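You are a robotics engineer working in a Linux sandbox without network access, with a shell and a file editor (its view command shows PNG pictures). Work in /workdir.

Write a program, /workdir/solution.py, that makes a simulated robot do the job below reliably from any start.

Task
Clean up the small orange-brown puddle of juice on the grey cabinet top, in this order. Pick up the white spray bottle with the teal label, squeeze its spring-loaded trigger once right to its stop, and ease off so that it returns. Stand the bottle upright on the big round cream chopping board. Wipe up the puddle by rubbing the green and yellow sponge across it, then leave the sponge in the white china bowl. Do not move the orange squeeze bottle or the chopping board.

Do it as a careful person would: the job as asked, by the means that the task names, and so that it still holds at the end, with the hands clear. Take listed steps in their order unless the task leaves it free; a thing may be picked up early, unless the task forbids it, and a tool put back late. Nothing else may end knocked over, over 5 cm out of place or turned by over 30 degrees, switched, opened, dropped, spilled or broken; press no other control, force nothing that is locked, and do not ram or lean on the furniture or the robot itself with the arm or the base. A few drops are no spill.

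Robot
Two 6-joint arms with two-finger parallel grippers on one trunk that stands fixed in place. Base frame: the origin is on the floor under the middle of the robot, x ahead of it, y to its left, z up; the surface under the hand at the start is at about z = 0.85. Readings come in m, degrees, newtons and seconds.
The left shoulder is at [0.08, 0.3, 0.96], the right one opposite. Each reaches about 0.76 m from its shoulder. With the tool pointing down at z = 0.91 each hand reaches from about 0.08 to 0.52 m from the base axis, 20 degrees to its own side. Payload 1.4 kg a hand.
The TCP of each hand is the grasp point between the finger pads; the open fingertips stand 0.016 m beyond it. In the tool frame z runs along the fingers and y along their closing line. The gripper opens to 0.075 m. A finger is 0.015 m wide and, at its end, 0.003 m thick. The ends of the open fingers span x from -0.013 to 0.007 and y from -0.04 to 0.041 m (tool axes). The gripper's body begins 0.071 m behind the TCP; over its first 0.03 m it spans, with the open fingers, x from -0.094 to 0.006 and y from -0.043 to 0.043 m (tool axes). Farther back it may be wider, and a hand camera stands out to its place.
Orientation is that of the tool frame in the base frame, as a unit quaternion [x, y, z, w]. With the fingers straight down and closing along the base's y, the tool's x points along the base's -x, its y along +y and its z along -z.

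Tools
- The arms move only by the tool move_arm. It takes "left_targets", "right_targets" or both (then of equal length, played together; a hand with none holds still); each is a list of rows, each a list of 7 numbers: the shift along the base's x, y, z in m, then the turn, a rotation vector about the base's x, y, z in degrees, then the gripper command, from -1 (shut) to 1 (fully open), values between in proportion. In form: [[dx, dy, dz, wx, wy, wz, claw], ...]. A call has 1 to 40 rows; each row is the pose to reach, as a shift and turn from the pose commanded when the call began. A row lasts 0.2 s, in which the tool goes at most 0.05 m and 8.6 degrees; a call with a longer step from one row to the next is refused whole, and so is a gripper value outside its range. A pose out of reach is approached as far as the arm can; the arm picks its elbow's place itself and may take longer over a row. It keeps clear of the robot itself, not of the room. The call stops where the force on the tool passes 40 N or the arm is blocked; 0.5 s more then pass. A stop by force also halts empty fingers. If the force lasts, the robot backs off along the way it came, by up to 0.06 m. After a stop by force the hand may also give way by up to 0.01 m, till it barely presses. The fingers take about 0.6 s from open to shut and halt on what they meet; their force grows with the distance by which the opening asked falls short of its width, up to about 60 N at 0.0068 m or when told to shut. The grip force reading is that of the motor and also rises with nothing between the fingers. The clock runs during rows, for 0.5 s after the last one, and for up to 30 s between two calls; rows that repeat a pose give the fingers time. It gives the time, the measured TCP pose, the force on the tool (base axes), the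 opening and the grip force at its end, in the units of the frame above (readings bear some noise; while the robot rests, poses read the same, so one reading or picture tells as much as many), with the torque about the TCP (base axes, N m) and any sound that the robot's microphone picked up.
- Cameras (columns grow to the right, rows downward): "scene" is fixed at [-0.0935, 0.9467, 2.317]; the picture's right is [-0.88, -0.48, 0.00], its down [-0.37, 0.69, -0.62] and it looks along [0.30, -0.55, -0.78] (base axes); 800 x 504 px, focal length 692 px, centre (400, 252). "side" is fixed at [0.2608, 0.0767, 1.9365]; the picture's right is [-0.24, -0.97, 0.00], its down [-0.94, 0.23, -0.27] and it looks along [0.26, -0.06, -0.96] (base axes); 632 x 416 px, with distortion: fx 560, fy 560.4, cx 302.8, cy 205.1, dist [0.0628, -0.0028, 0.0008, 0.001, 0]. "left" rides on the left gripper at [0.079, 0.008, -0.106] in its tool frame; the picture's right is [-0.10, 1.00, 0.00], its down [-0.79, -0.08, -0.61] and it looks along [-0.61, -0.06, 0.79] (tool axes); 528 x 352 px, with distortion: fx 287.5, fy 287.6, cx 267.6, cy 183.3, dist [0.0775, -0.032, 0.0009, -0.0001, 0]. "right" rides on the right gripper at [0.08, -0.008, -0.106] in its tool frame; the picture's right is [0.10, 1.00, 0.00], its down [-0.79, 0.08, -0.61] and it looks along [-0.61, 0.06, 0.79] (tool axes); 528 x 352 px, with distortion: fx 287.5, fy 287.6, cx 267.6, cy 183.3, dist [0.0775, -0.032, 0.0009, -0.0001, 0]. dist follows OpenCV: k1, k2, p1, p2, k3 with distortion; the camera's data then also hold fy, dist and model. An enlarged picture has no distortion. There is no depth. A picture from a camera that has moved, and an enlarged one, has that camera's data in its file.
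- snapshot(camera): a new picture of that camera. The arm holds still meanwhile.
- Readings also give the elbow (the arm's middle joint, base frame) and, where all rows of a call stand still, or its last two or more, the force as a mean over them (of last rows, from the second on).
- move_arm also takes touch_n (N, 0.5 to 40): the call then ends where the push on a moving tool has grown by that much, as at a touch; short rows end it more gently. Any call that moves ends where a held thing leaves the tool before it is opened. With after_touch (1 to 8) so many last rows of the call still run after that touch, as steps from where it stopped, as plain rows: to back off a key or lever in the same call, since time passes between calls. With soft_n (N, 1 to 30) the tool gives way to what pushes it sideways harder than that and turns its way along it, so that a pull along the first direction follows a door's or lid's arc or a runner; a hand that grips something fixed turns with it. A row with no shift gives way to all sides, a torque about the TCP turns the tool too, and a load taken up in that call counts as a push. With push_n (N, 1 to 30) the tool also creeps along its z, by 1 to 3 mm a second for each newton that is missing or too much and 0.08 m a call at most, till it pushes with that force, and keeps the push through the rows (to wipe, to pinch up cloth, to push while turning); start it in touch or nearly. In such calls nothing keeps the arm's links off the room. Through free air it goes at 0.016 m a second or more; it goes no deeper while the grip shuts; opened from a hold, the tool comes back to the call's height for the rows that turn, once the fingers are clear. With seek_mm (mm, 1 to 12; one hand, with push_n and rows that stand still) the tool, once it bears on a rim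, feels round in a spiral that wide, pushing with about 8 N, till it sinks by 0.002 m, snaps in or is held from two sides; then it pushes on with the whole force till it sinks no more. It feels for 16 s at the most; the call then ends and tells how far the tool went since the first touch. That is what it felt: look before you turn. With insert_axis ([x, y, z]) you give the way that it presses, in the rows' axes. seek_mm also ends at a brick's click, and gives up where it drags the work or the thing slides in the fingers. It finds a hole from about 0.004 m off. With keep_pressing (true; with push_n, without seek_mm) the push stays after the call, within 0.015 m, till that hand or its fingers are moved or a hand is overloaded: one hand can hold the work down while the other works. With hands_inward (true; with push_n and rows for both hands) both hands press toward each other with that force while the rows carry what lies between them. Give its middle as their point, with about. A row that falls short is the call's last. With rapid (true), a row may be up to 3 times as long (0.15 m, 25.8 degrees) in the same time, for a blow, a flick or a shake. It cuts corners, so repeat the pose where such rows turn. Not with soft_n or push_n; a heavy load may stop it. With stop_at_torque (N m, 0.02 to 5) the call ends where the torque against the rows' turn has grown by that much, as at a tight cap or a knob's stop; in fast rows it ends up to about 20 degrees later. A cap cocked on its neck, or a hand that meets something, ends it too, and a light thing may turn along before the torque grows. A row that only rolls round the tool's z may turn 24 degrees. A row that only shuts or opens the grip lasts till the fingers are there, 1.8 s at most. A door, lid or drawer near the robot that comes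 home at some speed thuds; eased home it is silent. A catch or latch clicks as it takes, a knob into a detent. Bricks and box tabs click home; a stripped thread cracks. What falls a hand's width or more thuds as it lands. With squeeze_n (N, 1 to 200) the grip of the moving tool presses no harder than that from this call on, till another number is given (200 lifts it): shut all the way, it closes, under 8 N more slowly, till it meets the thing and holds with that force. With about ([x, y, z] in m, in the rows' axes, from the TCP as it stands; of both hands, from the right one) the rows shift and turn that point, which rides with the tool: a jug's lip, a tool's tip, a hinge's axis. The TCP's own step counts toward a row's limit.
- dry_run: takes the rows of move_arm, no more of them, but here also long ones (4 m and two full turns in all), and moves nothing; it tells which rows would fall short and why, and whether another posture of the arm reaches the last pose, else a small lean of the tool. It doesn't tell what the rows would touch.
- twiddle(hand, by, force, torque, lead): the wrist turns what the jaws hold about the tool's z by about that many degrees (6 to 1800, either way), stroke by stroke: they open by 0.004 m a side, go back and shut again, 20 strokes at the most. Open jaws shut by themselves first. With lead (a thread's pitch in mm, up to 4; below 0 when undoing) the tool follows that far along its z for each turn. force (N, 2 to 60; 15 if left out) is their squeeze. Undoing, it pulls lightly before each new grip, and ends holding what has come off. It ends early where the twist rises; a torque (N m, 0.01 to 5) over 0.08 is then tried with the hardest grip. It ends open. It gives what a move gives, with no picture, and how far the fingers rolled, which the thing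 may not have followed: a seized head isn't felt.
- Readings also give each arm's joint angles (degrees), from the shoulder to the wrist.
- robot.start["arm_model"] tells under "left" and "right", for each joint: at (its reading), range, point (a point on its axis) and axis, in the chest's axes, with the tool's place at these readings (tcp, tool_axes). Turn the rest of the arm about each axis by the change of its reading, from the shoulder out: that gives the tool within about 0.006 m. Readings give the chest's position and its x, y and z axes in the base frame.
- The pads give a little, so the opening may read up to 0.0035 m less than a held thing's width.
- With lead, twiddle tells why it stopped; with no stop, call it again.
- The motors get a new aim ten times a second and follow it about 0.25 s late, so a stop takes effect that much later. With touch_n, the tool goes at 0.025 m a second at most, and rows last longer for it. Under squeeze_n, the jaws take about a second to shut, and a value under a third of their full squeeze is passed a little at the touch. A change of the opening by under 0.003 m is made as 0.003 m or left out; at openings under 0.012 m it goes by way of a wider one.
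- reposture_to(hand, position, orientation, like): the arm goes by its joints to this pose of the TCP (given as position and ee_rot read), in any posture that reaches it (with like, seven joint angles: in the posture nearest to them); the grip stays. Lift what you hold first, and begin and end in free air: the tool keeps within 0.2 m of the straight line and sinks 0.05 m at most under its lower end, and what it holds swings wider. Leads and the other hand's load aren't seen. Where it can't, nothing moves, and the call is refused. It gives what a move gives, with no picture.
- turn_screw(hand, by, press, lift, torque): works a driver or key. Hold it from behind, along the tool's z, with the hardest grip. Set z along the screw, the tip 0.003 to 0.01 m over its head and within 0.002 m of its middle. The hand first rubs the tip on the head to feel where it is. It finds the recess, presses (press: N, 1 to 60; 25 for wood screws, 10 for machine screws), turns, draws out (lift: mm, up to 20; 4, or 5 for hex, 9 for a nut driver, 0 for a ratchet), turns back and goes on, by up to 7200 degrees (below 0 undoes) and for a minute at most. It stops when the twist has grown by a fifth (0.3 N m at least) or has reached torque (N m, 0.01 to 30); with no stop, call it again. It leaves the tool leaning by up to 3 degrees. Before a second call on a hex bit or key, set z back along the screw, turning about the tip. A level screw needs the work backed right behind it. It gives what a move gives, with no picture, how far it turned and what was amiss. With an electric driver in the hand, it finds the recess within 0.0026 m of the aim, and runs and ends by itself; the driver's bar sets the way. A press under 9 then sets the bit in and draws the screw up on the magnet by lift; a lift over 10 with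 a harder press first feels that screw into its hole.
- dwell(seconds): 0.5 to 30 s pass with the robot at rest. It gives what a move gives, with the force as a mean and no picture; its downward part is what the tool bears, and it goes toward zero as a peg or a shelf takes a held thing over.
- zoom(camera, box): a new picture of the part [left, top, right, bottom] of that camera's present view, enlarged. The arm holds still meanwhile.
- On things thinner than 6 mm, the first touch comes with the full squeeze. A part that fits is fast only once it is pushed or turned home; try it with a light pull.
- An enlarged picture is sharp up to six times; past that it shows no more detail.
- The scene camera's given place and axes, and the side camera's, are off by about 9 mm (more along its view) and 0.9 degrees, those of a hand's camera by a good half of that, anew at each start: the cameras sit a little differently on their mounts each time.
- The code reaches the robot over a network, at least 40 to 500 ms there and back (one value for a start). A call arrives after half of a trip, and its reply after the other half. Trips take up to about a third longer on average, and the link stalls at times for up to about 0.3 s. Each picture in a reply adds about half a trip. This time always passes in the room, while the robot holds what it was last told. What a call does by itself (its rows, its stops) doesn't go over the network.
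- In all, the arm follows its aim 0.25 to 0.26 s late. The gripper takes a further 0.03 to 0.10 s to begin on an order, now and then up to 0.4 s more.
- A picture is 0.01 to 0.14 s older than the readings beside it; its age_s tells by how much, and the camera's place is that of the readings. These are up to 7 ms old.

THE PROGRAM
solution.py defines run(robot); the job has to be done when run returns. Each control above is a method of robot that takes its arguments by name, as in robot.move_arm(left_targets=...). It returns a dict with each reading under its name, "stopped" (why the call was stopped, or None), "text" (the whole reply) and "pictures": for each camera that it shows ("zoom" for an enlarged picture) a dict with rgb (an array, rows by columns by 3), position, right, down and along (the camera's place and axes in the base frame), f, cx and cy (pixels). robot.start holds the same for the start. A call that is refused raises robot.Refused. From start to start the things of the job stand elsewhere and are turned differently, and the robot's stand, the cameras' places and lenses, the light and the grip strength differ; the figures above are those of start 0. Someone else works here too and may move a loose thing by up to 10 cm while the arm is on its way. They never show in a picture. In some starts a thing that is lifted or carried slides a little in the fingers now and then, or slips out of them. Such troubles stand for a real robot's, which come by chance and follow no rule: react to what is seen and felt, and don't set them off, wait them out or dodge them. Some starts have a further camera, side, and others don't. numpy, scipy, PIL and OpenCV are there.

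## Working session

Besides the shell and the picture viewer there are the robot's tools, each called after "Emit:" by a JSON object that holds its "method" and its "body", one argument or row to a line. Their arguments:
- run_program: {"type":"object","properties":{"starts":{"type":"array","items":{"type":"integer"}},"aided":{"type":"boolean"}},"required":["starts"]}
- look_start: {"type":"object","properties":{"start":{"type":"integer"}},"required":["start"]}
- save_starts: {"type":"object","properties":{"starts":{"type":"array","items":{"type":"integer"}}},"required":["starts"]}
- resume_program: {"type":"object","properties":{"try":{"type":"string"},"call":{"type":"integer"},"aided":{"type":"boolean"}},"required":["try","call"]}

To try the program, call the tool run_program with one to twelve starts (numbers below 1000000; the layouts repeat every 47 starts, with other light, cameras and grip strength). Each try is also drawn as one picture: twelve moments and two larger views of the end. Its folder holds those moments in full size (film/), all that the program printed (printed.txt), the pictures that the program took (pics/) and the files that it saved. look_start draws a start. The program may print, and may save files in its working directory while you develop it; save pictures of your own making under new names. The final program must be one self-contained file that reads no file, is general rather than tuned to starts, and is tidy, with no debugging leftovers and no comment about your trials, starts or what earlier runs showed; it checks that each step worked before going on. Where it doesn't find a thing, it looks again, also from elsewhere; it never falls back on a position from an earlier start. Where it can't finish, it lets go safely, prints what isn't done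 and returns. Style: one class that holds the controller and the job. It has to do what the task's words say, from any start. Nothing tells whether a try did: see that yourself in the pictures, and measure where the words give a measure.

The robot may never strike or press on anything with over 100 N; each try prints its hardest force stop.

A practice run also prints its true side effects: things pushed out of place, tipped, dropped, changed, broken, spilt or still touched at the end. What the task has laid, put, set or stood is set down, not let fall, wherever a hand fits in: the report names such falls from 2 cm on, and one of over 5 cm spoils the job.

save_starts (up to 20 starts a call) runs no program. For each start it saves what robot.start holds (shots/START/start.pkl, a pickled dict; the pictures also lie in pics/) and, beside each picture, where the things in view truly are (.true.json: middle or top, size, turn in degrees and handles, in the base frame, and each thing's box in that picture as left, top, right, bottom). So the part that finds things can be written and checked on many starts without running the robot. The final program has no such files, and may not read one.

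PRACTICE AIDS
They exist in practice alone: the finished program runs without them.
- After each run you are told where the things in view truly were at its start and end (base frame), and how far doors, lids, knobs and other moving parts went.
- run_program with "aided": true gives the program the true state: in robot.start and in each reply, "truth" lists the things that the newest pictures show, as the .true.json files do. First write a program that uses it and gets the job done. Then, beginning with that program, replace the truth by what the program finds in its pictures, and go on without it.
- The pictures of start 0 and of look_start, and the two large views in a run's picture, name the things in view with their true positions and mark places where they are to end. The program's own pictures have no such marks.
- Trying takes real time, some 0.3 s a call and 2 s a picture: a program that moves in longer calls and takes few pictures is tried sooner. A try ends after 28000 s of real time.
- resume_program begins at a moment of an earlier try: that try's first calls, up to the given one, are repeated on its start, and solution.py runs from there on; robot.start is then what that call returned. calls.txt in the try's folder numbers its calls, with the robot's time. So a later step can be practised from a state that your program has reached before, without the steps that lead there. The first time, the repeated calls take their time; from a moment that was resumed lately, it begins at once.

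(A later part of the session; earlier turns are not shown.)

```bash
cd /workdir && cat src/c_vision.py src/z_debug.py; cat lg.sh ed.py build.py
```

```text
# ---------------------------------------------------------------- shapes of the things

def circle(radius, count):
    angle = np.linspace(0, 2 * np.pi, count, endpoint=False)
    return radius * np.column_stack([np.cos(angle), np.sin(angle)])


def lathe(*rings, sides=24, power=1.0):
    """Vertices of a convex solid from rings (z, half length[, half width])."""
    unit = np.sign(circle(1, sides)) * np.abs(circle(1, sides)) ** power
    return np.vstack([np.column_stack([unit * (r[1], r[-1]), np.full(sides, r[0])]) for r in rings])


def slab(profile, half_width):
    """Vertices of a convex solid from its outline (x, z)."""
    return np.array([(x, y, z) for x, z in profile for y in (-half_width, half_width)])


def pad(half_length, half_width, half_height, corner):
    """Vertices of a box with rounded upright edges."""
    post = lathe((-half_height, corner), (half_height, corner), sides=12)
    return np.vstack([post + (a * (half_length - corner), b * (half_width - corner), 0)
                      for a, b in product((-1, 1), repeat=2)])


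def finger(side, opening, length, margin=0.0):
    """Vertices of the end of one wedge-shaped finger in the tool frame."""
    return np.array([(x, side * (opening / 2 + y), 0.016 + margin - back) for back in (0.0, length)
                     for x in (0.006 + margin, -0.006 - back - margin)
                     for y in (-margin, 0.003 + 0.24 * back + margin)])


# Each shape lists convex parts with their colours, the colour whose outline is fitted, the point
# by which it is placed in a picture, the size of a pixel and the headings for a search, the poses
# in which it rests on a surface and spheres (x, y, z, radius) that cover it.
BOTTLE, SPONGE, SAUCE, BOWL, BOARD = "spray bottle", "sponge", "squeeze bottle", "bowl", "board"
SHAPES = {
    BOARD: dict(
        colour="cream", anchor=np.array([0, 0, BOARD_HEIGHT]), grain=0.005, headings=[0], rests=[shift()],
        spheres=[],
        parts=[("cream", lathe((0.010, BOARD_RADIUS), (BOARD_HEIGHT, BOARD_RADIUS), sides=48))]),
    BOTTLE: dict(
        colour="teal", anchor=np.array([0, 0, 0.22]), grain=0.002, headings=range(0, 360, 15), rests=[shift()],
        spheres=[(x, 0, z, 0.031) for x in (-0.023, 0.023) for z in (0.03, 0.07, 0.11)]
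        + [(0, 0, 0.155, 0.028), (0, 0, 0.2, 0.018), (0.04, 0, 0.218, 0.012)]
        + [(x, 0, 0.254, 0.016) for x in (-0.022, 0.0, 0.022, 0.043)],
        parts=[("", lathe((0.0, 0.052, 0.029), (0.112, 0.052, 0.029), power=0.7)),
               ("white", lathe((0.112, 0.052, 0.029), (0.135, 0.044, 0.025), (0.185, 0.014, 0.0135))),
               ("white", lathe((0.185, 0.013), (0.212, 0.013))),
               ("teal", lathe((0.212, 0.016), (0.229, 0.016))),
               ("teal", lathe((0.229, 0.0105), (0.241, 0.0105))),
               ("white", slab([(-0.018, 0.240), (0.011, 0.241), (0.011, 0.268), (-0.020, 0.267)], 0.012)),
               ("white", slab([(0.011, 0.241), (0.044, 0.251), (0.044, 0.268), (0.011, 0.268)], 0.012)),
               ("white", slab([(-0.018, 0.240), (-0.020, 0.267), (-0.029, 0.262), (-0.038, 0.235),
                               (-0.034, 0.231)], 0.012)),
               ("teal", slab([(0.045, 0.252), (0.058, 0.252), (0.058, 0.266), (0.045, 0.266)], 0.008)),
               ("teal", slab([(0.031, 0.247), (0.039, 0.250), (0.0445, 0.224), (0.037, 0.224)], 0.0065)),
               ("teal", slab([(0.037, 0.224), (0.0445, 0.224), (0.042, 0.204), (0.037, 0.204)], 0.0065))]),
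    SAUCE: dict(
        colour="orange", anchor=np.array([0, 0, 0.09]), grain=0.003, headings=[0], rests=[shift()],
        spheres=[(0, 0, z, 0.029) for z in np.linspace(0.028, 0.153, 6)] + [(0, 0, 0.2, 0.012)],
        parts=[("orange", lathe((0.003, 0.026), (0.150, 0.026), (0.176, 0.022))),
               ("orange", lathe((0.176, 0.008), (0.211, 0.003)))]),
    SPONGE: dict(
        colour="sponge", anchor=np.zeros(3), grain=0.003, headings=range(0, 180, 15), rests=[shift(z=0.016)],
        spheres=[(x, y, 0, 0.018) for x in (-0.031, 0, 0.031) for y in (-0.015, 0.015)],
        parts=[("sponge", pad(0.046, 0.031, 0.015, 0.007))]),
    BOWL: dict(
        colour="pale", anchor=np.array([0, 0, BOWL_HEIGHT]), grain=0.004, headings=[0], rests=[shift()],
        spheres=[(x, y, 0.044, 0.013) for x, y in circle(0.07, 20)]
        + [(x, y, 0.012, 0.018) for x, y in circle(0.04, 6)],
        parts=[("pale", lathe((0.051, BOWL_RADIUS), (BOWL_HEIGHT, BOWL_RADIUS), sides=32))]),
}
FINGERTIPS = dict(colour="dark", anchor=np.array([0, 0, 0.01]), grain=0.0015,
                  parts=[("dark", finger(side, OPEN, 0.038)) for side in (-1, 1)])


def levelled(shape, pose, level):
    """The nearest pose in which a thing rests on a surface at this height."""
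    rest = max(shape["rests"], key=lambda candidate: candidate[2, :3] @ pose[2, :3])
    offset, anchor = carry(rest, shape["anchor"]), carry(pose, shape["anchor"])
    return shift(*anchor[:2], level) @ turn(Z, heading_of(pose @ inv(rest))) @ shift(*-offset[:2]) @ rest


def spheres_of(name, pose):
    spheres = np.reshape(SHAPES[name]["spheres"], (-1, 4))
    return np.column_stack([carry(pose, spheres[:, :3]), spheres[:, 3]])


# ---------------------------------------------------------------- pictures

def make_view(picture, correction):
    """A picture without lens distortion, with its pinhole camera moved by the pose `correction`."""
    rgb, f = np.ascontiguousarray(picture["rgb"]), float(picture["f"])
    centre = np.array([picture["cx"], picture["cy"]]) - 0.5
    if picture.get("dist") is not None:
        lens = np.array([[f, 0, centre[0]], [0, picture.get("fy", f), centre[1]], [0, 0, 1]])
        square = np.array([[f, 0, centre[0]], [0, f, centre[1]], [0, 0, 1]])
        maps = cv2.initUndistortRectifyMap(lens, np.asarray(picture["dist"], float), None, square,
                                           rgb.shape[1::-1], cv2.CV_32FC1)
        rgb = cv2.remap(rgb, *maps, cv2.INTER_LINEAR, borderMode=cv2.BORDER_REPLICATE)
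    axes = np.array([picture["right"], picture["down"], picture["along"]], float) @ correction[:3, :3].T
    return dict(rgb=rgb, f=f, centre=centre, place=carry(correction, np.array(picture["position"], float)),
                axes=axes, grey=np.full(3, 140.0), screens=np.zeros((0, 4)), covers=[], maps={})


def depth(view, points):
    return (points - view["place"]) @ view["axes"][2]


def project(view, points):
    local = (points - view["place"]) @ view["axes"].T
    return view["centre"] + view["f"] * local[..., :2] / np.maximum(local[..., 2:], 0.01)


def sight(view, pixels):
    """Directions through pixels, scaled to unit depth."""
    return (pixels - view["centre"]) / view["f"] @ view["axes"][:2] + view["axes"][2]


def on_level(view, pixels, height):
    rays = sight(view, pixels)
    return view["place"] + rays * (height - view["place"][2]) / np.minimum(rays[..., 2:], -1e-3)


def in_picture(view, pixels, border=0):
    return np.all((pixels >= border) & (pixels <= np.array(view["rgb"].shape[1::-1]) - 1 - border), axis=-1)


def sample(image, pixels, order=1):
    return map_coordinates(image, [pixels[..., 1], pixels[..., 0]], order=order, mode="nearest")


def surface_grid(xs, ys, step):
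    x, y = np.meshgrid(np.arange(*xs, step), np.arange(*ys, step), indexing="ij")
    return np.stack([x, y, np.full_like(x, TOP)], axis=-1)


def top_colour(view):
    """The colour in which this camera sees the grey top: the commonest dull colour there."""
    pixels = project(view, surface_grid((0.53, 0.72), (-0.30, -0.03), 0.003)).reshape(-1, 2)
    pixels = pixels[in_picture(view, pixels)].astype(int)
    colours = cv2.blur(view["rgb"], (3, 3))[pixels[:, 1], pixels[:, 0]].astype(float)
    colours = colours[(np.ptp(colours, axis=1) < 0.3 * colours.max(axis=1)) & (colours.mean(axis=1) > 70)]
    if len(colours) < 1000:
        return view["grey"]
    level = np.log(colours.mean(axis=1))
    near = np.abs(level - np.percentile(level, np.arange(15, 56, 3))[:, None]) < 0.07
    return colours[near[near.sum(axis=1).argmax()]].mean(axis=0)


def colour_map(view, colour):
    """How well each pixel matches a named colour, from 0 to 1."""
    if colour not in view["maps"]:
        balanced = cv2.GaussianBlur((view["rgb"] / view["grey"]).astype(np.float32), (0, 0), 0.7)
        hue, saturation, value = cv2.split(cv2.cvtColor(balanced, cv2.COLOR_RGB2HSV))
        vivid = saturation * value / (value + 0.06)
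        warmth = (balanced[..., 0] - balanced[..., 2]) / (value + 0.06)

        def hues(a, b, c, d):
            return ramp(hue, a, b) * ramp(hue, d, c)

        view["maps"][colour] = {
            "teal": lambda: hues(150, 163, 200, 212) * ramp(vivid, 0.1, 0.34),
            "white": lambda: ramp(value, 0.55, 0.9) * ramp(vivid, 0.3, 0.18),
            "sponge": lambda: np.maximum(hues(34, 40, 100, 110) * ramp(vivid, 0.2, 0.45),
                                         hues(70, 90, 158, 170) * ramp(vivid, 0.1, 0.32)),
            "orange": lambda: hues(8, 14, 36, 42) * ramp(vivid, 0.5, 0.7),
            "juice": lambda: hues(8, 16, 38, 44) * ramp(vivid, 0.06, 0.36) * ramp(value, 0.4, 0.6),
            "grey": lambda: ramp(value, 0.4, 0.6) * ramp(value, 1.5, 1.25) * ramp(vivid, 0.16, 0.08),
            "pale": lambda: ramp(value, 0.75, 1.45) * ramp(vivid, 0.3, 0.15),
            "cream": lambda: ramp(value, 0.85, 1.45) * ramp(warmth, -0.02, 0.08),
            "dark": lambda: ramp(value, 1.6, 0.2),
        }[colour]().astype(np.float32)
    return view["maps"][colour]


def fill_hull(image, pixels, value):
    corners = np.round(np.clip(pixels, -4000, 4000) * 8).astype(np.int32)
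    cv2.fillConvexPoly(image, cv2.convexHull(corners), int(value), shift=3)


def hidden_map(view, distance):
    """Pixels in which things at this depth are covered by the robot or by other things."""
    hidden = np.zeros(view["rgb"].shape[:2], np.uint8)
    centres, radii = view["screens"][:, :3], view["screens"][:, 3]
    for pixel, z, radius in zip(project(view, centres), depth(view, centres), radii):
        if 3 * radius < z < distance and np.abs(pixel).max() < 1e4:
            cv2.circle(hidden, (int(pixel[0]), int(pixel[1])), int(view["f"] * radius / z), 1, -1)
    for solid in view["covers"]:
        fill_hull(hidden, project(view, solid), 1)
    return hidden


def paint(view, parts, pose, size, corner=0.0, scale=1.0):
    """Picture that holds the number (from 1) of the foremost part in each pixel."""
    image = np.zeros(size, np.uint8)
    solids = [carry(pose, points) for _, points in parts]
    for index in np.argsort([-norm(solid.mean(axis=0) - view["place"]) for solid in solids]):
        fill_hull(image, (project(view, solids[index]) - corner) * scale, index + 1)
    return image


def slide(view, shape, poses, reach):
    """Slide the shape, drawn in each pose, over the picture; gives (score, pose, anchor pixel).

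    All poses share the place of the anchor. The score is 1 for a perfect match.
    """
    anchor = carry(poses[0], shape["anchor"])
    middle, distance = project(view, anchor), depth(view, anchor)
    if distance < 0.05:
        return []
    colours = np.array([""] + [colour for colour, _ in shape["parts"]])
    extent = max(norm(points - shape["anchor"], axis=1).max()
                 for colour, points in shape["parts"] if colour == shape["colour"])
    half, play = int(1.25 * extent / shape["grain"]) + 5, int(reach / shape["grain"])
    scale = distance / view["f"] / shape["grain"]
    steps = np.arange(-half - play, half + play + 1) / scale
    pixels = middle + np.stack(np.meshgrid(steps, steps), axis=-1)
    seen = in_picture(view, pixels).astype(np.float32)
    main = sample(colour_map(view, shape["colour"]), pixels) * seen
    if main.sum() < 20:
        return []
    seen *= 1 - sample(hidden_map(view, distance), pixels, 0)
    white = sample(colour_map(view, "white"), pixels)

    def mean_under(image, mask):
        mask = mask.astype(np.float32)
        known = cv2.matchTemplate(seen, mask, cv2.TM_CCORR)
        return cv2.matchTemplate(image * seen, mask, cv2.TM_CCORR) / (0.9 * known + 0.1 * mask.sum() + 1)

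    found = []
    for pose in poses:
        drawn = paint(view, shape["parts"], pose, (2 * half + 1,) * 2, middle - half / scale, scale)
        inside = (colours == shape["colour"])[drawn].astype(np.uint8)
        around = cv2.dilate(inside, np.ones((9, 9), np.uint8)) - inside
        score = mean_under(main, inside) + mean_under(1 - main, around) - 1
        if "white" in colours and not view["covers"]:
            score -= 0.5 * mean_under(1 - white, (colours == "white")[drawn])
        row, column = np.unravel_index(score.argmax(), score.shape)
        found.append((float(score[row, column]), pose, middle + (np.array([column, row]) - play) / scale))
    return found


def outline(view, shape, pose):
    """Points (in the shape's frame) on the visible border of its colour, and their normals in the picture."""
    points, normals, owners = [], [], []
    spacing = max(1.5, 0.6 * shape["grain"] * view["f"] / depth(view, carry(pose, shape["anchor"])))
    for index, (_, vertices) in enumerate(shape["parts"]):
        pixels = np.clip(project(view, carry(pose, vertices)), -2000, 2000)
        hull = cv2.convexHull(pixels.astype(np.float32), returnPoints=False)[:, 0]
        following = np.roll(hull, -1)
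        edges = pixels[following] - pixels[hull]
        lengths = norm(edges, axis=1) + 1e-9
        ends = np.cumsum(lengths)
        along = np.arange(spacing / 2, ends[-1], spacing)
        edge = np.searchsorted(ends, along)
        share = ((ends[edge] - along) / lengths[edge])[:, None]
        points.append(share * vertices[hull[edge]] + (1 - share) * vertices[following[edge]])
        normals.append(edges[edge][:, ::-1] * (1, -1) / lengths[edge, None])
        owners.append(np.full(len(edge), index + 1))
    points, normals, owners = np.vstack(points), np.vstack(normals), np.concatenate(owners)
    pixels = project(view, carry(pose, points))
    drawn = paint(view, shape["parts"], pose, view["rgb"].shape[:2])
    same = np.array([False] + [colour == shape["colour"] for colour, _ in shape["parts"]])
    keep = (in_picture(view, pixels, 10) & (sample(drawn, pixels - 1.5 * normals, 0) == owners)
            & (same[sample(drawn, pixels + 2.5 * normals, 0)] != same[owners]))
    return points[keep], np.where(same[owners, None], normals, -normals)[keep]


def edge_offsets(image, pixels, normals, reach, unit):
    """How far along each normal the image drops most steeply, and how clear that edge is."""
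    offsets = np.linspace(-1, 1, 33) * (reach + 0.5) * unit
    profile = sample(image, pixels[:, None] + offsets[:, None] * normals[:, None])
    span = max(1, round(0.4 * unit / (offsets[1] - offsets[0])))
    offsets = offsets[span:-span]
    drop = np.maximum(profile[:, :-2 * span] - profile[:, 2 * span:], 0)
    peak = (drop * (1 - 0.4 * np.abs(offsets) / offsets[-1])).argmax(axis=1)
    mass = drop ** 2 * (np.abs(np.arange(len(offsets)) - peak[:, None]) <= 2 * span)
    return mass @ offsets / (mass.sum(axis=1) + 1e-9), ramp(drop.max(axis=1), 0.06, 0.3)


def fit_outline(view, shape, pose, spread):
    """Pull the shape's outline onto the colour edges; gives the share that fits and the pose.

    `spread` tells how far the pose may be off: along x, y, z, then about them.
    """
    image, anchor = colour_map(view, shape["colour"]), shape["anchor"]
    spread = np.r_[spread[:3], np.radians(spread[3:])]
    hidden = hidden_map(view, depth(view, carry(pose, anchor)))
    total, agreed = np.zeros(6), 0.0
    for reach in (4, 3, 2, 1.5, 1, 1, 0.75):
        middle = carry(pose, anchor)
        if depth(view, middle) < 0.05:
            return 0.0, pose
        unit = max(2.0, shape["grain"] * view["f"] / depth(view, middle))
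        points, normals = outline(view, shape, pose)
        points = carry(pose, points)
        pixels = project(view, points)
        free = sample(hidden, pixels, 0) == 0
        points, normals, pixels = points[free], normals[free], pixels[free]
        if len(points) < 12:
            return 0.0, pose
        miss, strength = edge_offsets(image, pixels, normals, reach, unit)
        weight = strength / (1 + (miss / (0.4 * reach * unit)) ** 2) ** 2 / (0.6 * unit) ** 2
        moves = list(np.eye(3)) + [np.cross(axis, points - middle) for axis in np.eye(3)]
        slope = np.column_stack([((project(view, points + 1e-5 * move) - pixels) * normals).sum(axis=1) / 1e-5
                                 for move in moves])
        change = np.linalg.solve(slope.T * weight @ slope + np.diag(spread ** -2.0),
                                 slope.T @ (weight * miss) - total / spread ** 2)
        total += change
        pose = pose_from(middle + change[:3], Rotation.from_rotvec(change[3:])) @ shift(*-middle) @ pose
        agreed = float(np.mean((strength > 0.3) & (np.abs(miss) < 0.5 * unit)))
    return agreed, pose


def best_fit(view, shape, guesses, spread):
    """(score, pose) of the guess that matches the picture best once its outline is fitted."""
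    best = 0.0, None
    for guess in guesses:
        agreed, pose = fit_outline(view, shape, guess, spread)
        for score, _, _ in slide(view, shape, [pose], 0.0):
            if (score + agreed) / 2 > best[0]:
                best = (score + agreed) / 2, pose
    return best


def search(view, shape, level, near=None):
    """Best (score, pose) of a thing that rests at this height, anywhere or near a point."""
    spots = surface_grid(*AREA, 0.14).reshape(-1, 3) + (0.07, 0.01, 0) if near is None else [near]
    matches = []
    for rest, spot in product(shape["rests"], spots):
        offset = carry(rest, shape["anchor"])
        anchor = np.r_[spot[:2], level + offset[2]]
        poses = shift(*anchor) @ turn(Z, np.array(shape["headings"])) @ shift(*-offset) @ rest
        for score, pose, pixel in slide(view, shape, poses, 0.1 if near is None else 0.03):
            place = on_level(view, pixel, anchor[2])
            if all(low < value < high for value, (low, high) in zip(place, AREA)):
                matches.append((score, shift(*place - anchor) @ pose))
    guesses = []
    for _, guess in sorted(matches, key=lambda match: -match[0])[:40]:
        if not any(np.all(np.less(apart(guess, other), (0.02, 25))) for other in guesses):
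            guesses.append(guess)
    score, pose = best_fit(view, shape, guesses[:5], [0.02, 0.02, 0.006, 0.5, 0.5, 20])
    if pose is None:
        return score, pose
    pixel, pose = project(view, carry(pose, shape["anchor"])), levelled(shape, pose, level)
    anchor = carry(pose, shape["anchor"])
    return score, shift(*on_level(view, pixel, anchor[2]) - anchor) @ pose


def track(view, shape, pose, reach):
    """Best (score, pose) of a thing that is close to the camera and within `reach` of a pose."""
    anchor, guesses = carry(pose, shape["anchor"]), []
    ray = (anchor - view["place"]) / norm(anchor - view["place"])
    for step in np.array([0.0, -0.6, 0.6]) * reach:
        for _, _, pixel in slide(view, shape, [shift(*step * ray) @ pose], reach):
            place = view["place"] + sight(view, pixel) * depth(view, anchor + step * ray)
            guesses.append(shift(*place - anchor) @ pose)
    return best_fit(view, shape, guesses, [0.02, 0.02, 0.02, 2, 2, 4])


def juice_on_top(view, grid):
    """Strength of the juice colour at points of the top, and which of them are in sight."""
    pixels = project(view, grid)
    seen = in_picture(view, pixels) & (sample(hidden_map(view, np.inf), pixels, 0) == 0)
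    return sample(colour_map(view, "juice"), pixels) * seen, seen


def find_puddle(view, board):
    """Best (score, points) of a roundish patch of juice with the grey top around it."""
    grid = surface_grid(*AREA, 0.003)
    juice, seen = juice_on_top(view, grid)
    seen &= norm(grid - place_of(board), axis=-1) > BOARD_RADIUS + 0.005
    grey = sample(colour_map(view, "grey"), project(view, grid)) * seen
    wet = cv2.morphologyEx(((juice > 0.4) & seen).astype(np.uint8), cv2.MORPH_CLOSE, np.ones((3, 3), np.uint8))
    count, labels, stats, _ = cv2.connectedComponentsWithStats(wet)
    best = 0.0, None
    for label in range(1, count):
        if not 60 < stats[label, cv2.CC_STAT_AREA] < 1500:
            continue
        patch = (labels == label).astype(np.uint8)
        ring = cv2.dilate(patch, np.ones((11, 11), np.uint8)) > cv2.dilate(patch, np.ones((5, 5), np.uint8))
        narrow, wide = np.sqrt(np.abs(np.linalg.eigvalsh(np.cov(grid[patch > 0][:, :2].T))))
        score = grey[ring].mean() * ramp(narrow / wide, 0.1, 0.5) * ramp(patch.sum(), 0, 150)
        if score > best[0]:
            best = float(score), grid[patch > 0]
    return best




# ======================= DEBUG APPENDIX (not in the final program)
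import time as _t, json as _json, pickle as _pk, traceback as _tb, os as _os
np.set_printoptions(suppress=True, linewidth=250, precision=3)
_LOG = [None]; _C = [None]; _T = {}; _D = [0]; _N = [0]
def _log(*a):
    if _LOG[0] is None: _LOG[0] = open('log.txt', 'w')
    print('%3d' % _N[0], ' ' * _D[0] + ' '.join(str(x) for x in a), file=_LOG[0], flush=True)
def _f(x):
    if isinstance(x, np.ndarray):
        if x.shape == (4, 4):
            if abs(x[2, 2]) > .9 and x[2, 2] > 0: e = rotation_of(x).as_euler('ZYX', degrees=True); k = 'o'
            else: e = (rotation_of(x).as_euler('ZXY', degrees=True) - (0, 0, 90))[[0, 2, 1]]; k = 't'
            return '<%.4f %.4f %.4f %s %.0f %.0f %.0f>' % (*x[:3, 3], k, *e)
        return str(np.round(x, 3 if np.abs(x).max(initial=0) < 5 else 0)).replace('. ', ' ') if x.size <= 6 else 'arr%s' % (x.shape,)
    if isinstance(x, (tuple, list)): return '(' + ','.join(_f(y) for y in x[:5]) + ')'
    if isinstance(x, dict): return 'view' if 'rgb' in x else '{' + ','.join(k + ':' + _f(v) for k, v in x.items()) + '}'
    if isinstance(x, float): return '%.4g' % x
    return str(x)
_NM = {BOTTLE: 'spray bottle', SPONGE: 'sponge', SAUCE: 'chilli squeeze bottle', BOWL: 'china bowl', BOARD: 'chopping board'}
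def _true(n):
    t = _T.get(_NM[n])
    if not t: return ''
    s = 'TRUE %s yaw %s tilt %s' % (t['centre'], t.get('yaw'), t.get('tilt'))
    if 'corners' in t:
        k = np.array(t['corners'])[:, :2]; e = max([k[1] - k[0], k[2] - k[1]], key=norm); s = 'TRUE %s yaw %.0f top %s' % (t['centre'], np.degrees(np.arctan2(e[1], e[0])) % 180, t.get('top_z'))
    if n == BOTTLE and 'spray bottle trigger' in _T: s += ' trig %s' % _T['spray bottle trigger']['now']
    return s
def _wrap(name, enter=True):
    fn = getattr(Cleaner, name)
    def w(self, *a, **k):
        if enter: _log('>', name, *map(_f, a))
        _D[0] += 1; t0 = _t.process_time()
        try: r = fn(self, *a, **k)
        finally: _D[0] -= 1
        dt = _t.process_time() - t0
        tr = [_true(x) for x in a if isinstance(x, str) and x in _NM] if name in ('spot', 'sight_of') else []
        _log('<', name, *([] if enter else [_f(x) for x in a if isinstance(x, str)]), '=', _f(r), *tr, '%.0fs' % dt if dt > 3 else '')
        return r
    setattr(Cleaner, name, w)
for _n in 'prepare pick_bottle squeeze_trigger stand_on_board pick_sponge wipe check_puddle put_in_bowl let_go realign travel close_in release step_clear stand_up'.split():
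    if hasattr(Cleaner, _n): _wrap(_n)
for _n in 'spot sight_of head_grasps sponge_grasps calibrate take_hold juice_left sponge_is_in_bowl bottle_is_on_board locate_puddle trigger_angle'.split():
    if hasattr(Cleaner, _n): _wrap(_n, False)
_route = Cleaner.route
def _r(self, hand, goal):
    t0 = _t.process_time(); c = _route(self, hand, goal)
    if c is None: _log('route NONE', self.clearance(hand, np.array([self.aim[hand], goal])))
    else:
        g = self.clearance(hand, np.vstack([np.linspace(a, b, 20) for a, b in zip(c, c[1:])])); _log('route gaps %.3f %.3f %.3f' % (g[0], g.min(), g[-1]), '%.1fs' % (_t.process_time() - t0))
    return c
Cleaner.route = _r
_fo = fit_outline
def fit_outline(view, shape, pose, spread):
    r = _fo(view, shape, pose, spread)
    if shape is FINGERTIPS: _AG.append(r[0])
    if len(_AG) == 9: _log('fingers agreed %.2f' % max(_AG)); _AG.clear()
    return r
_AG = []
_track = track
def track(view, shape, pose, reach):
    r = _track(view, shape, pose, reach); im = view['rgb'].copy()
    for p, col in ((pose, (255, 255, 0)), (r[1], (255, 0, 255))):
        if p is not None:
            for u in project(view, carry(p, outline(view, shape, p)[0])): im[int(round(u[1])), int(round(u[0]))] = col
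    im[cv2.Canny(hidden_map(view, 9) * 255, 50, 100) > 0] = (0, 255, 0)
    _log('track %.2f' % r[0])
    cv2.imwrite('fit_%03d.png' % _N[0], im[..., ::-1])
    _pk.dump((dict(view, maps={}), shape['colour'], pose, reach), open('fit_%03d.pkl' % _N[0], 'wb'))
    return r
class _Spy:
    def __init__(s, r):
        s.r = r; s.start = r.start; s.Refused = r.Refused
        if NOSIDE: s.start = dict(r.start, pictures={k: v for k, v in r.start['pictures'].items() if k != 'side'})
        for t in r.start.get('truth', []): _T[t['name']] = t
    def __getattr__(s, n):
        def w(**k):
            o = getattr(s.r, n)(**k); _N[0] += 1
            for t in o.get('truth', []): _T[t['name']] = t
            if n == 'move_arm':
                h = 'left' if 'left_targets' in k else 'right'; c = _C[0]; old = c.now; c.now = o
                ex = [l for l in o['text'].split('\n') if not l.startswith(('left_', 'right_', 'chest', 'time_s')) and 'allow a turn' not in l]
                _log('.', o['time_s'], h[0], len(k[h + '_targets']), _f(c.tool(h)), 'e', np.round((place_of(c.tool(h)) - place_of(c.aimed(h))) * 1000).astype(int), 'dq', np.round(c.joints(h) - c.aim[h], 1), 'F%.0f' % norm(o[h + '_ft_force']), 'w', o[h + '_grip_width'], o[h + '_gripper_force'], ex or '')
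                c.now = old
            return o
        return w
def run(robot):
    c = _C[0] = Cleaner(_Spy(robot))
    try: c.work()
    except Exception: _log(_tb.format_exc()); print(_tb.format_exc()[-600:])
    _log('END', c.to_do, 'mount', _f(c.mount), 'offset', _f(c.offset), 'cpu %.0f' % _t.process_time())
#!/bin/bash
# lg.sh run from to [all]
awk -v a=$2 -v b=$3 '$1>=a && $1<=b' runs/$1*/log.txt | grep -v "travel\|close_in\|< release\|< realign\|< step_clear" | sed 's/ dq \[[^]]*\]//; s/  */ /g; s/spray bottle/B/g; s/squeeze bottle/O/g; s/\b0\.\([0-9]\)/.\1/g; s/ w .075 .[0-9]//' | cut -c1-200
def edit(f,*pairs):
    s=open(f'src/{f}.py').read()
    for a,b in zip(pairs[::2],pairs[1::2]):
        if isinstance(a,tuple):
            i=s.index(a[0]); j=s.index(a[1],i+1); s=s[:i]+b+s[j:]
        else:
            assert s.count(a)==1,(s.count(a),a); s=s.replace(a,b)
    open(f'src/{f}.py','w').write(s)
import sys
s=''.join(open(f'src/{n}.py').read() for n in ('a_head','b_arm','c_vision','d_job'))
if 'final' not in sys.argv:
    s+='\nNOSIDE=%s\n'%('noside' in sys.argv)+open('src/z_debug.py').read()
    for a in sys.argv[1:]:
        if a.endswith('.py'): s+=open(a).read()
open('solution.py','w').write(s); compile(s,'solution.py','exec'); print(len(s.split('\n')),'lines')
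```

```bash
cd /workdir && sed -n 250,565p src/d_job.py
```

```text
        guesses = tool @ shift(*combinations((-0.005, 0, 0.005), (-0.005, 0, 0.005), [0]))
        agreed, seen = max((fit_outline(view, FINGERTIPS, guess, [0.005] * 3 + [0.3] * 3) for guess in guesses),
                           key=lambda fit: fit[0])
        if agreed > 0.4:
            self.mount[hand] = inv(seen) @ tool @ self.mount[hand]
        return agreed > 0.6

    def note(self, name, pose):
        self.things[name] = pose
        radius = {BOARD: 0.11, BOWL: BOWL_RADIUS, SAUCE: 0.027, SPONGE: 0.031, BOTTLE: 0.029}[name]
        self.right_edge = min(self.right_edge, pose[Y, 3] - radius)
        self.far_edge = max(self.far_edge, pose[X, 3] + radius)

    def level_at(self, place):
        """Height of the surface under a point."""
        on_board = norm((place - place_of(self.things[BOARD]))[..., :2], axis=-1) < BOARD_RADIUS
        return TOP + BOARD_HEIGHT * on_board

    def spot(self, view, name):
        """Best (score, pose) of a thing in a view: where it was, or else anywhere."""
        view, shape, found = self.screened(view, name), SHAPES[name], [(0.0, None)]
        rises = name != BOARD and BOARD in self.things
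        if name in self.things:
            near = carry(self.things[name], shape["anchor"])
            found.append(search(view, shape, self.level_at(near) if rises else TOP, near))
        if found[-1][0] < SURE + 0.1:
            found.append(search(view, shape, TOP))
            if rises and found[-1][0] > SURE and self.level_at(place_of(found[-1][1])) > TOP:
                found[-1] = search(view, shape, TOP + BOARD_HEIGHT, place_of(found[-1][1]))
        return max(found, key=lambda match: match[0])

    def look(self, *names):
        """Update the named things from the fixed cameras; gives those that were not seen."""
        best = dict.fromkeys(names, SURE)
        for camera in self.offset:
            doubtful = [name for name in names if best[name] < SURE + 0.15]
            view = self.overview(camera) if doubtful else None
            for name in doubtful:
                score, pose = self.spot(view, name)
                if score > best[name]:
                    best[name] = score
                    self.note(name, pose)
        return [name for name in names if best[name] == SURE]

    def lookouts(self):
        """Views of the top from the cameras of the free hands, from one place after another."""
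        for hand, heading in product(("right", "left"), (25, 0, 50)):
            side = 1 if hand == "left" else -1
            goal = joints_for(hand, shift(0.36, side * 0.2, 1.1) @ pointing(-side * heading, 80))
            if hand not in self.held and self.travel(hand, goal):
                view = self.hand_view(hand)
                self.park(hand)
                yield dict(view, grey=top_colour(view))

    def find(self, *names):
        """Update the named things, looking again and from elsewhere if need be."""
        missing = self.look(*names)
        if missing:
            for hand in HANDS:
                if hand not in self.held:
                    self.park(hand)
            missing = self.look(*missing)
        for view in self.lookouts() if missing else ():
            for name in list(missing):
                score, pose = self.spot(view, name)
                if score > SURE:
                    self.note(name, pose)
                    missing.remove(name)
            if not missing:
                break
        if missing:
            raise RuntimeError("not found: " + ", ".join(missing))

    def locate_puddle(self):
        views = [self.overview(camera) for camera in self.offset]
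        for source in (views, self.lookouts()):
            found = [find_puddle(self.screened(view), self.things[BOARD]) for view in source]
            score, points = max(found, key=lambda match: match[0], default=(0.0, None))
            if score > 0.35:
                self.puddle = points
                return
        raise RuntimeError("the puddle was not found")

    def realign(self, error):
        """Shift all that the fixed cameras tell by the error that a hand has found."""
        error = error * (1, 1, 0)
        self.offset = {camera: offset + error for camera, offset in self.offset.items()}
        self.things = {name: shift(*error) @ pose for name, pose in self.things.items()}
        self.far_edge, self.right_edge = self.far_edge + error[X], self.right_edge + error[Y]
        if self.puddle is not None:
            self.puddle = self.puddle + error

    def survey(self, views):
        """Take in the layout from one view of each fixed camera, and make the cameras agree."""
        gaps = []
        for name in SHAPES:
            found = [match for match in (self.spot(view, name) for view in views) if match[0] > SURE]
            if len(found) == 2 and apart(found[0][1], found[1][1])[0] < 0.08:
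                gaps.append((place_of(found[1][1]) - place_of(found[0][1])) * (1, 1, 0))
                self.things[name] = shift(*0.6 * gaps[-1]) @ found[0][1]
            elif found:
                self.things[name] = max(found, key=lambda match: match[0])[1]
        if gaps:
            self.offset["scene"] += 0.6 * np.median(gaps, axis=0)
            self.offset["side"] -= 0.4 * np.median(gaps, axis=0)

    def prepare(self):
        self.survey([self.fixed_view(camera, self.robot.start["pictures"][camera]) for camera in self.offset])
        for hand in HANDS:
            self.step_clear(hand)
            if not self.park(hand) and not self.park(hand):
                raise RuntimeError(f"the {hand} arm cannot be drawn back")
            if not self.calibrate(hand) and self.travel(hand, PARKED[hand] + (0, 0, -10, 35, 0, 0)):
                self.calibrate(hand)
                self.park(hand)
        self.things = {}
        self.survey([self.overview(camera) for camera in self.offset])

    # ------------------------------------------------------------ guided reaching

    def sight_of(self, hand, name, expected, reach):
        """Pose of a thing as the hand's camera sees it, or None."""
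        score, pose = track(self.hand_view(hand), SHAPES[name], expected, reach)
        return pose if score > 0.4 else None

    def close_in(self, hand, name, expected, grasp, away, stages):
        """Steer the tool to the pose `grasp` on a thing, stopping at (distance, tolerance) to look.

        Gives the thing's pose as last seen, or None if it is not where it was expected.
        """
        anchor = SHAPES[name]["anchor"]
        seen = self.sight_of(hand, name, expected, 0.05)
        if seen is None:
            return None
        for distance, tolerance in stages:
            offset = grasp @ shift(*distance * away)
            for _ in range(4):
                goal = seen @ offset
                if slack(joints_for(hand, goal)) < 2:
                    goal[:3, :3] = (expected @ offset)[:3, :3]
                if slack(joints_for(hand, goal)) < -3 or not self.line(hand, goal, 0.008):
                    return None
                self.settle(hand, 0.8 * tolerance)
                expected = shift(*carry(seen, anchor) - carry(expected, anchor)) @ expected
                seen = self.sight_of(hand, name, expected, 0.015)
                if seen is None or norm(carry(seen, anchor) - carry(expected, anchor)) > 0.025:
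                    return None
                if apart(self.tool(hand), seen @ offset)[0] < tolerance:
                    break
        return seen if apart(self.tool(hand), seen @ grasp)[0] < 0.007 else None

    def reach_for(self, hand, name, grasp, away, standoff, stages):
        """Bring the open fingers round a standing thing; gives its pose as the hand sees it, or None."""
        planned = self.things[name]
        ready = joints_for(hand, planned @ grasp @ shift(*standoff * away))
        if not self.travel(hand, ready):
            return None
        hidden = self.look(name)
        if apart(planned, self.things[name])[0] > 0.02:
            return None
        seen = self.close_in(hand, name, planned, grasp, away, stages)
        if seen is None:
            self.line(hand, tool_pose(hand, ready))
        elif not hidden:
            self.realign(carry(seen, SHAPES[name]["anchor"]) - carry(planned, SHAPES[name]["anchor"]))
        return seen

    def take_hold(self, hand, name, in_tool, squeeze):
        self.grip(hand, 0.0, squeeze_n=squeeze)
        if HOLD_WIDTH[name][0] < self.width(hand) < HOLD_WIDTH[name][1]:
            self.held[hand] = name, in_tool
        return hand in self.held

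    def release(self, hand, away, distance):
        """Open gently and withdraw along a direction of the tool."""
        if hand in self.held:
            name, in_tool = self.held.pop(hand)
            pose = self.tool(hand) @ in_tool
            self.things[name] = levelled(SHAPES[name], pose, self.level_at(place_of(pose)))
            self.grip(hand, min(OPEN, self.width(hand) + 0.014))
        self.grip(hand, OPEN)
        self.load[hand] = 0.0
        self.line(hand, self.aimed(hand) @ shift(*distance * away))
        self.bias[hand] = np.zeros(6)

    # ------------------------------------------------------------ the spray bottle

    def locate_bottle(self):
        """Find all things, then the bottle's heading from a close look."""
        self.find(*SHAPES)
        collar, found = carry(self.things[BOTTLE], SHAPES[BOTTLE]["anchor"]), []
        for camera in self.offset:
            view = self.screened(self.zoom(camera, collar - 0.09, collar + 0.07), BOTTLE)
            found.append(search(view, SHAPES[BOTTLE], self.level_at(collar), collar))
            if found[-1][0] > 0.65:
                break
        score, pose = max(found, key=lambda match: match[0])
        if score > SURE:
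            self.note(BOTTLE, pose)

    def head_grasps(self, hand, bottle):
        """Best (cost, grasp, hold) on the head, from behind or in front. Shutting turns it from grasp to hold."""
        end, skew, pitch = combinations((0, 180), range(-45, 46, 5), (-8, -4, 0, 4, 8, 12, 16, 22))
        grasps = HEAD @ pointing(end + skew, pitch)
        tools = bottle @ grasps
        joints = joints_for(hand, np.stack([tools @ shift(z=-0.12), tools @ shift(z=-0.06), tools,
                                            shift(z=CARRY_HEIGHT) @ tools], axis=1))
        cost = strain(joints).max(axis=1) + strain(joints[:, -1] + sag(hand, joints[:, -1], BOTTLE_WEIGHT))
        cost += (skew / np.where(end, 18, 22)) ** 2 + ((pitch - 10) / 18) ** 2
        reach = 0.705 - 0.0035 * pitch
        cost += 2 * ramp(norm((place_of(self.things[BOARD]) - BASES[hand])[:2]) - reach, 0.04, 0.11) ** 2
        usable = np.isfinite(cost)
        cost[usable] += self.crowding(hand, joints[usable], (BOTTLE, OTHER[hand]))
        best = cost.argmin()
        return cost[best], grasps[best], HEAD @ pointing(end[best], pitch[best])

    def pick_bottle(self, hands):
        """One try at lifting the bottle by its head; gives the hand that has it, or None."""
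        self.locate_bottle()
        plans = {hand: self.head_grasps(hand, self.things[BOTTLE]) for hand in HANDS}
        hand = min(HANDS, key=lambda each: plans[each][0] + 20 * (each not in hands))
        cost, grasp, hold = plans[hand]
        if not np.isfinite(cost):
            raise RuntimeError("the spray bottle is out of reach")
        self.park(OTHER[hand])
        seen = self.reach_for(hand, BOTTLE, grasp, BACK, 0.12, [(0.075, 0.007), (0.0, 0.004)])
        if seen is None:
            return None
        if not self.take_hold(hand, BOTTLE, inv(hold), 200):
            self.release(hand, BACK, 0.1)
            return None
        rise = TOP + CARRY_HEIGHT - self.things[BOTTLE][Z, 3]
        self.held[hand] = BOTTLE, inv(self.aimed(hand)) @ levelled(
            SHAPES[BOTTLE], self.aimed(hand) @ inv(hold), self.things[BOTTLE][Z, 3])
        if self.line(hand, shift(z=0.01) @ self.aimed(hand), 0.002, load=BOTTLE_WEIGHT):
            self.line(hand, shift(z=rise - 0.01) @ self.aimed(hand), 0.008) and self.settle(hand, 0.006)
        return hand

    def bottle_spots(self, hand, xs, ys, headings, height):
        """Poses of the held bottle, upright at these places, with the arm's postures and their cost."""
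        in_tool = self.held[hand][1]
        facing = 0 if in_tool[Z, X] > 0 else 180
        poses = shift(xs, ys, height) @ turn(Z, headings + facing)
        joints = joints_for(hand, poses @ inv(in_tool))
        cost = strain(joints)
        usable = np.isfinite(cost)
        cost[usable] += strain(joints[usable] + sag(hand, joints[usable], BOTTLE_WEIGHT))
        distance, angle = apart(poses, self.aimed(hand) @ in_tool)
        return poses, joints, cost / 2 + distance + angle / 200

    def carry_bottle(self, hand, pose):
        """Carry the bottle straight to a pose; None if there is no free way, else whether it got there."""
        path = self.straight(hand, pose @ inv(self.held[hand][1]))
        if slack(path).min() < -2 or self.clearance(hand, path, ("top", BOARD)).min() < min(
                0.015, self.clearance(hand, self.aim[hand], ("top", BOARD)) - 0.003):
            return None
        return self.follow(hand, path) and self.settle(hand, 0.006)

    def stations(self, hand):
        """Poses for the held bottle, best first, each with the other hand's pinch on its trigger."""
        other, side = OTHER[hand], 1 if hand == "right" else -1
        xs, ys, headings = combinations(np.arange(0.44, 0.70, 0.02), np.arange(-0.2, 0.21, 0.025),
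                                        side * np.arange(20, 81, 6))
        poses, joints, cost = self.bottle_spots(hand, xs, ys, headings, TOP + CARRY_HEIGHT)
        facing = 0 if self.held[hand][1][Z, X] > 0 else 180
        pinch = TRIGGER @ pointing(facing - side * 90, -15) @ shift(z=-0.005)
        pinching = joints_for(other, (poses @ pinch)[:, None] @ shift(z=[0, -0.05, -0.1]))
        cost += strain(pinching).max(axis=1) + 2 * (1 - self.footing(place_of(poses)))
        order = np.argsort(cost)[:min(400, np.isfinite(cost).sum())]
        cost[order] += self.crowding(hand, joints[order, None], ("top", BOARD, other))
        cost[order] += self.crowding(other, pinching[order], (hand,))
        return [(poses[index], pinch) for index in order[np.argsort(cost[order])] if np.isfinite(cost[index])]

    def footing(self, places):
        """How surely there is flat, dry support under points: from 0 to 1."""
        board = place_of(self.things[BOARD])
        corners = [place_of(self.things[name])[:2] for name in (SPONGE, SAUCE, BOWL)]
        hull = cv2.convexHull(np.vstack([corners, board[:2] + circle(0.1, 12)]).astype(np.float32))
        inside = np.array([cv2.pointPolygonTest(hull, (float(x), float(y)), True) for x, y, _ in places])
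        from_rim = np.abs(norm((places - board)[:, :2], axis=1) - BOARD_RADIUS)
        from_puddle = norm((places - self.puddle.mean(axis=0))[:, :2], axis=1)
        return ramp(inside, -0.04, 0.0) * ramp(from_rim, 0.03, 0.07) * ramp(from_puddle, 0.04, 0.09)

    def squeeze_trigger(self, hand):
        """One try at pinching the trigger to its stop with the free hand and letting it return."""
        other = OTHER[hand]
        for station, pinch in self.stations(hand):
            arrived = self.carry_bottle(hand, station)
            if arrived is not None:
                break
        else:
            raise RuntimeError("there is no room to squeeze the trigger")
        ready = station @ pinch @ shift(*0.1 * BACK)
        if not arrived or not self.travel(other, joints_for(other, ready)) or not self.holds(hand):
            return False
        seen = self.close_in(other, BOTTLE, station, pinch, BACK, [(0.04, 0.004), (0.0, 0.003)])
        squeezed = False
        if seen is not None and self.holds(hand):
            self.grip(other, 0.0, squeeze_n=200)
            squeezed = PINCH_WIDTH[0] < self.width(other) < PINCH_WIDTH[1]
            self.grip(other, OPEN)
        self.line(other, self.aimed(other) @ shift(*apart(self.aimed(other), ready)[0] * BACK))
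        return squeezed

    def set_down(self, hand, poses, joints, cost):
        """Stand the bottle under the cheapest of these poses that it can be carried to; None if there is none."""
        order = np.argsort(cost)[:min(300, np.isfinite(cost).sum())]
        leaving = joints_for(hand, tool_pose(hand, joints[order])[:, None] @ shift(z=[0, -0.05, -0.1]))
        cost = cost[order] + self.crowding(hand, leaving, ("top", BOARD)) + strain(leaving).max(axis=1) / 4
        for pose in poses[order[np.argsort(cost)][:np.isfinite(cost).sum()]]:
            board = self.things[BOARD]
            arrived = self.carry_bottle(hand, pose)
            if arrived is None:
                continue
            self.look(BOARD)
            if not arrived or apart(board, self.things[BOARD])[0] > 0.02:
```

```bash
cd /workdir; ls runs
```

```text
003_start1
003_start3
004_start1
005_start1
006_start1
007_start1
008_start1
009_start1
010_start1
011_start0
011_start10
011_start19
011_start2
011_start3
011_start4
```

```bash
cd /workdir && grep -n -i "reach\|stop\|short" runs/011_start10/log.txt | grep -v reach_for | cut -c1-420 | head -20; echo; ./lg.sh 011_start19 30 60
```

```text
146: 60  . 98.7 r 2 <0.6471 0.0234 1.0566 t 49 -10 2> e [ -8  10 -31] dq [ 0.7  0.1  1.3  4.7 -1.1  2.3] F5 w 0.0297 59.0 ['heard: click', 'stopped in row 2 (right hand): the held thing left the tool; the commanded pose is now the measured one']
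179: 81  . 123.1 r 2 <0.6503 0.0182 1.0547 t 48 -11 -1> e [ -7  11 -29] dq [ 0.8  0.2  1.1  4.4 -1.   1.7] F3 w 0.0297 58.6 ['heard: click', 'stopped in row 2 (right hand): the held thing left the tool; the commanded pose is now the measured one']
221:110  . 154.8 r 2 <0.6529 0.0200 1.0610 t 49 -12 -2> e [ -6  13 -27] dq [ 0.8  0.9  0.4  3.4 -1.3  1.9] F0 w 0.0297 58.4 ['heard: click', 'stopped in row 2 (right hand): the held thing left the tool; the commanded pose is now the measured one']

 30 . 61.8 r 2 <.6661 -.0674 1.1029 t -17 -9 1> e [-1 0 -6] F2 w .0749 .0 
 31 . 63.0 r 2 <.6668 -.0679 1.1094 t -17 -9 2> e [ 0 -1 1] F2 w .0749 .0 
 32 track .81
 32 < sight_of right B = <.6705 -.0650 .8541 o -51 -1 1> TRUE [.697, -.077, .985] yaw 129.0 tilt 0 trig -.0 
 32 > realign [-.031 -.002 .004]
 33 . 65.2 r 2 <.6662 -.0667 1.1098 t -17 -9 2> e [-1 0 1] F7 w .024 51.8 
 33 < take_hold right B = True 
 34 . 67.3 r 6 <.6678 -.0685 1.1151 t -17 -9 1> e [ 1 -1 -3] F11 w .024 52.3 
 35 . 69.1 r 5 <.6689 -.0648 1.1388 t -17 -7 -0> e [ 2 2 -15] F11 w .024 52.1 
 36 . 70.3 r 2 <.6686 -.0655 1.1412 t -17 -8 0> e [ 2 2 -12] F9 w .024 52.2 
 37 . 71.6 r 2 <.6684 -.0657 1.1451 t -17 -8 1> e [ 2 1 -8] F11 w .024 51.5 
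 38 . 72.8 r 2 <.6678 -.0670 1.1477 t -17 -8 1> e [ 1 0 -6] F10 w .024 51.8 
 38 < pick_bottle = right 
 38 > squeeze_trigger right
 39 . 76.1 r 12 <.6426 -.0513 1.1500 t 26 -8 1> e [ 1 -1 -4] F14 w .024 51.7 
 39 route gaps .115 .063 .063 .0s
 40 . 79.9 l 14 <.6071 .0466 1.0734 t -64 -15 0> e [-1 -1 2] F6 w .0749 .0 
 41 track .70
 41 < sight_of left B = <.6482 -.0180 .8656 o 32 -0 2> TRUE [.66, -.046, 1.013] yaw -152.0 tilt 3 trig -.0 
 42 . 82.5 l 6 <.6395 .0181 1.0610 t -58 -12 1> e [-1 0 1] F11 w .0749 .1 
 43 track .72
 43 < sight_of left B = <.6485 -.0184 .8670 o 30 -1 2> TRUE [.66, -.046, 1.013] yaw -152.0 tilt 3 trig -.0 
 44 . 85.2 l 6 <.6592 -.0157 1.0723 t -59 -13 1> e [-2 0 2] F9 w .0749 .1 
 45 . 86.4 l 2 <.6617 -.0154 1.0677 t -60 -12 0> e [ 1 0 -2] F1 w .0749 .0 
 46 track .68
 46 < sight_of left B = <.6530 -.0182 .8672 o 28 -1 2> TRUE [.66, -.046, 1.013] yaw -152.0 tilt 3 trig -.0 
 47 . 88.0 l 1 <.6641 -.0128 1.0711 t -62 -13 1> e [0 0 1] F12 w .0749 .0 
 48 track .68
 48 < sight_of left B = <.6545 -.0164 .8663 o 29 -1 2> TRUE [.66, -.046, 1.013] yaw -152.0 tilt 3 trig -.0 
 49 . 90.3 l 2 <.6541 -.0238 1.0731 t -64 -14 1> e [-10 -11 3] F4 w .0276 51.7 
 50 . 92.1 l 2 <.6622 -.0139 1.0726 t -63 -14 1> e [-2 -1 3] F7 w .0744 .0 
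 51 . 94.3 l 7 <.6277 .0581 1.0448 t -61 -13 -0> e [ 2 1 -6] F5 w .0744 .0 
 51 < squeeze_trigger = False 
 51 > squeeze_trigger right
 52 . 95.4 r 1 <.6424 -.0516 1.1507 t 26 -9 1> e [ 1 -1 -3] F9 w .024 52.7 
 52 route gaps .050 .050 .063 .0s
 53 . 96.5 l 1 <.6098 .0476 1.0671 t -64 -15 -0> e [ 2 0 -5] F8 w .0744 .1 
 54 track .72
 54 < sight_of left B = <.6469 -.0178 .8669 o 32 -1 3> TRUE [.662, -.048, 1.015] yaw -152.0 tilt 2 trig -.0 
 55 . 99.0 l 6 <.6386 .0158 1.0620 t -58 -12 1> e [-1 0 1] F7 w .0744 .0 
 56 track .73
 56 < sight_of left B = <.6506 -.0208 .8693 o 30 -1 2> TRUE [.662, -.048, 1.015] yaw -152.0 tilt 2 trig -.0 
 57 . 100.6 l 1 <.6428 .0144 1.0640 t -60 -12 1> e [ 0 -1 1] F9 w .0744 .0 
 58 track .74
 58 < sight_of left B = <.6524 -.0169 .8689 o 30 -1 2> TRUE [.662, -.048, 1.015] yaw -152.0 tilt 2 trig -.0 
 59 . 102.2 l 1 <.6454 .0202 1.0643 t -60 -12 1> e [1 1 1] F4 w .0744 .0 
 60 track .72
 60 < sight_of left B = <.6528 -.0180 .8688 o 30 -1 2> TRUE [.662, -.048, 1.015] yaw -152.0 tilt 2 trig -.0 
```

```bash
cd /workdir && ls runs/011_start19 | head -40; cat mont.py
```

```text
calls.txt
film
film.png
fit_022.pkl
fit_022.png
fit_024.pkl
fit_024.png
fit_026.pkl
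fit_026.png
fit_028.pkl
fit_028.png
fit_032.pkl
fit_032.png
fit_041.pkl
fit_041.png
fit_043.pkl
fit_043.png
fit_046.pkl
fit_046.png
fit_048.pkl
fit_048.png
fit_054.pkl
fit_054.png
fit_056.pkl
fit_056.png
fit_058.pkl
fit_058.png
fit_060.pkl
fit_060.png
fit_062.pkl
fit_062.png
fit_068.pkl
fit_068.png
fit_070.pkl
fit_070.png
fit_072.pkl
fit_072.png
fit_078.pkl
fit_078.png
fit_080.pkl
import sys
from PIL import Image, ImageDraw
def mont(files,out,cols=3,w=660):
    ims=[Image.open(f).convert('RGB') for f in files]
    h=max(int(i.height*w/i.width) for i in ims)
    M=Image.new('RGB',(cols*w,h*((len(ims)+cols-1)//cols)))
    for k,(f,i) in enumerate(zip(files,ims)):
        i=i.resize((w,int(i.height*w/i.width)),Image.LANCZOS); ImageDraw.Draw(i).text((3,3),f[-40:],fill=(255,0,0))
        M.paste(i,((k%cols)*w,(k//cols)*h))
    M.save(out)
if __name__=='__main__':
    mont(sys.argv[4:],sys.argv[1],int(sys.argv[2]),int(sys.argv[3]))
```

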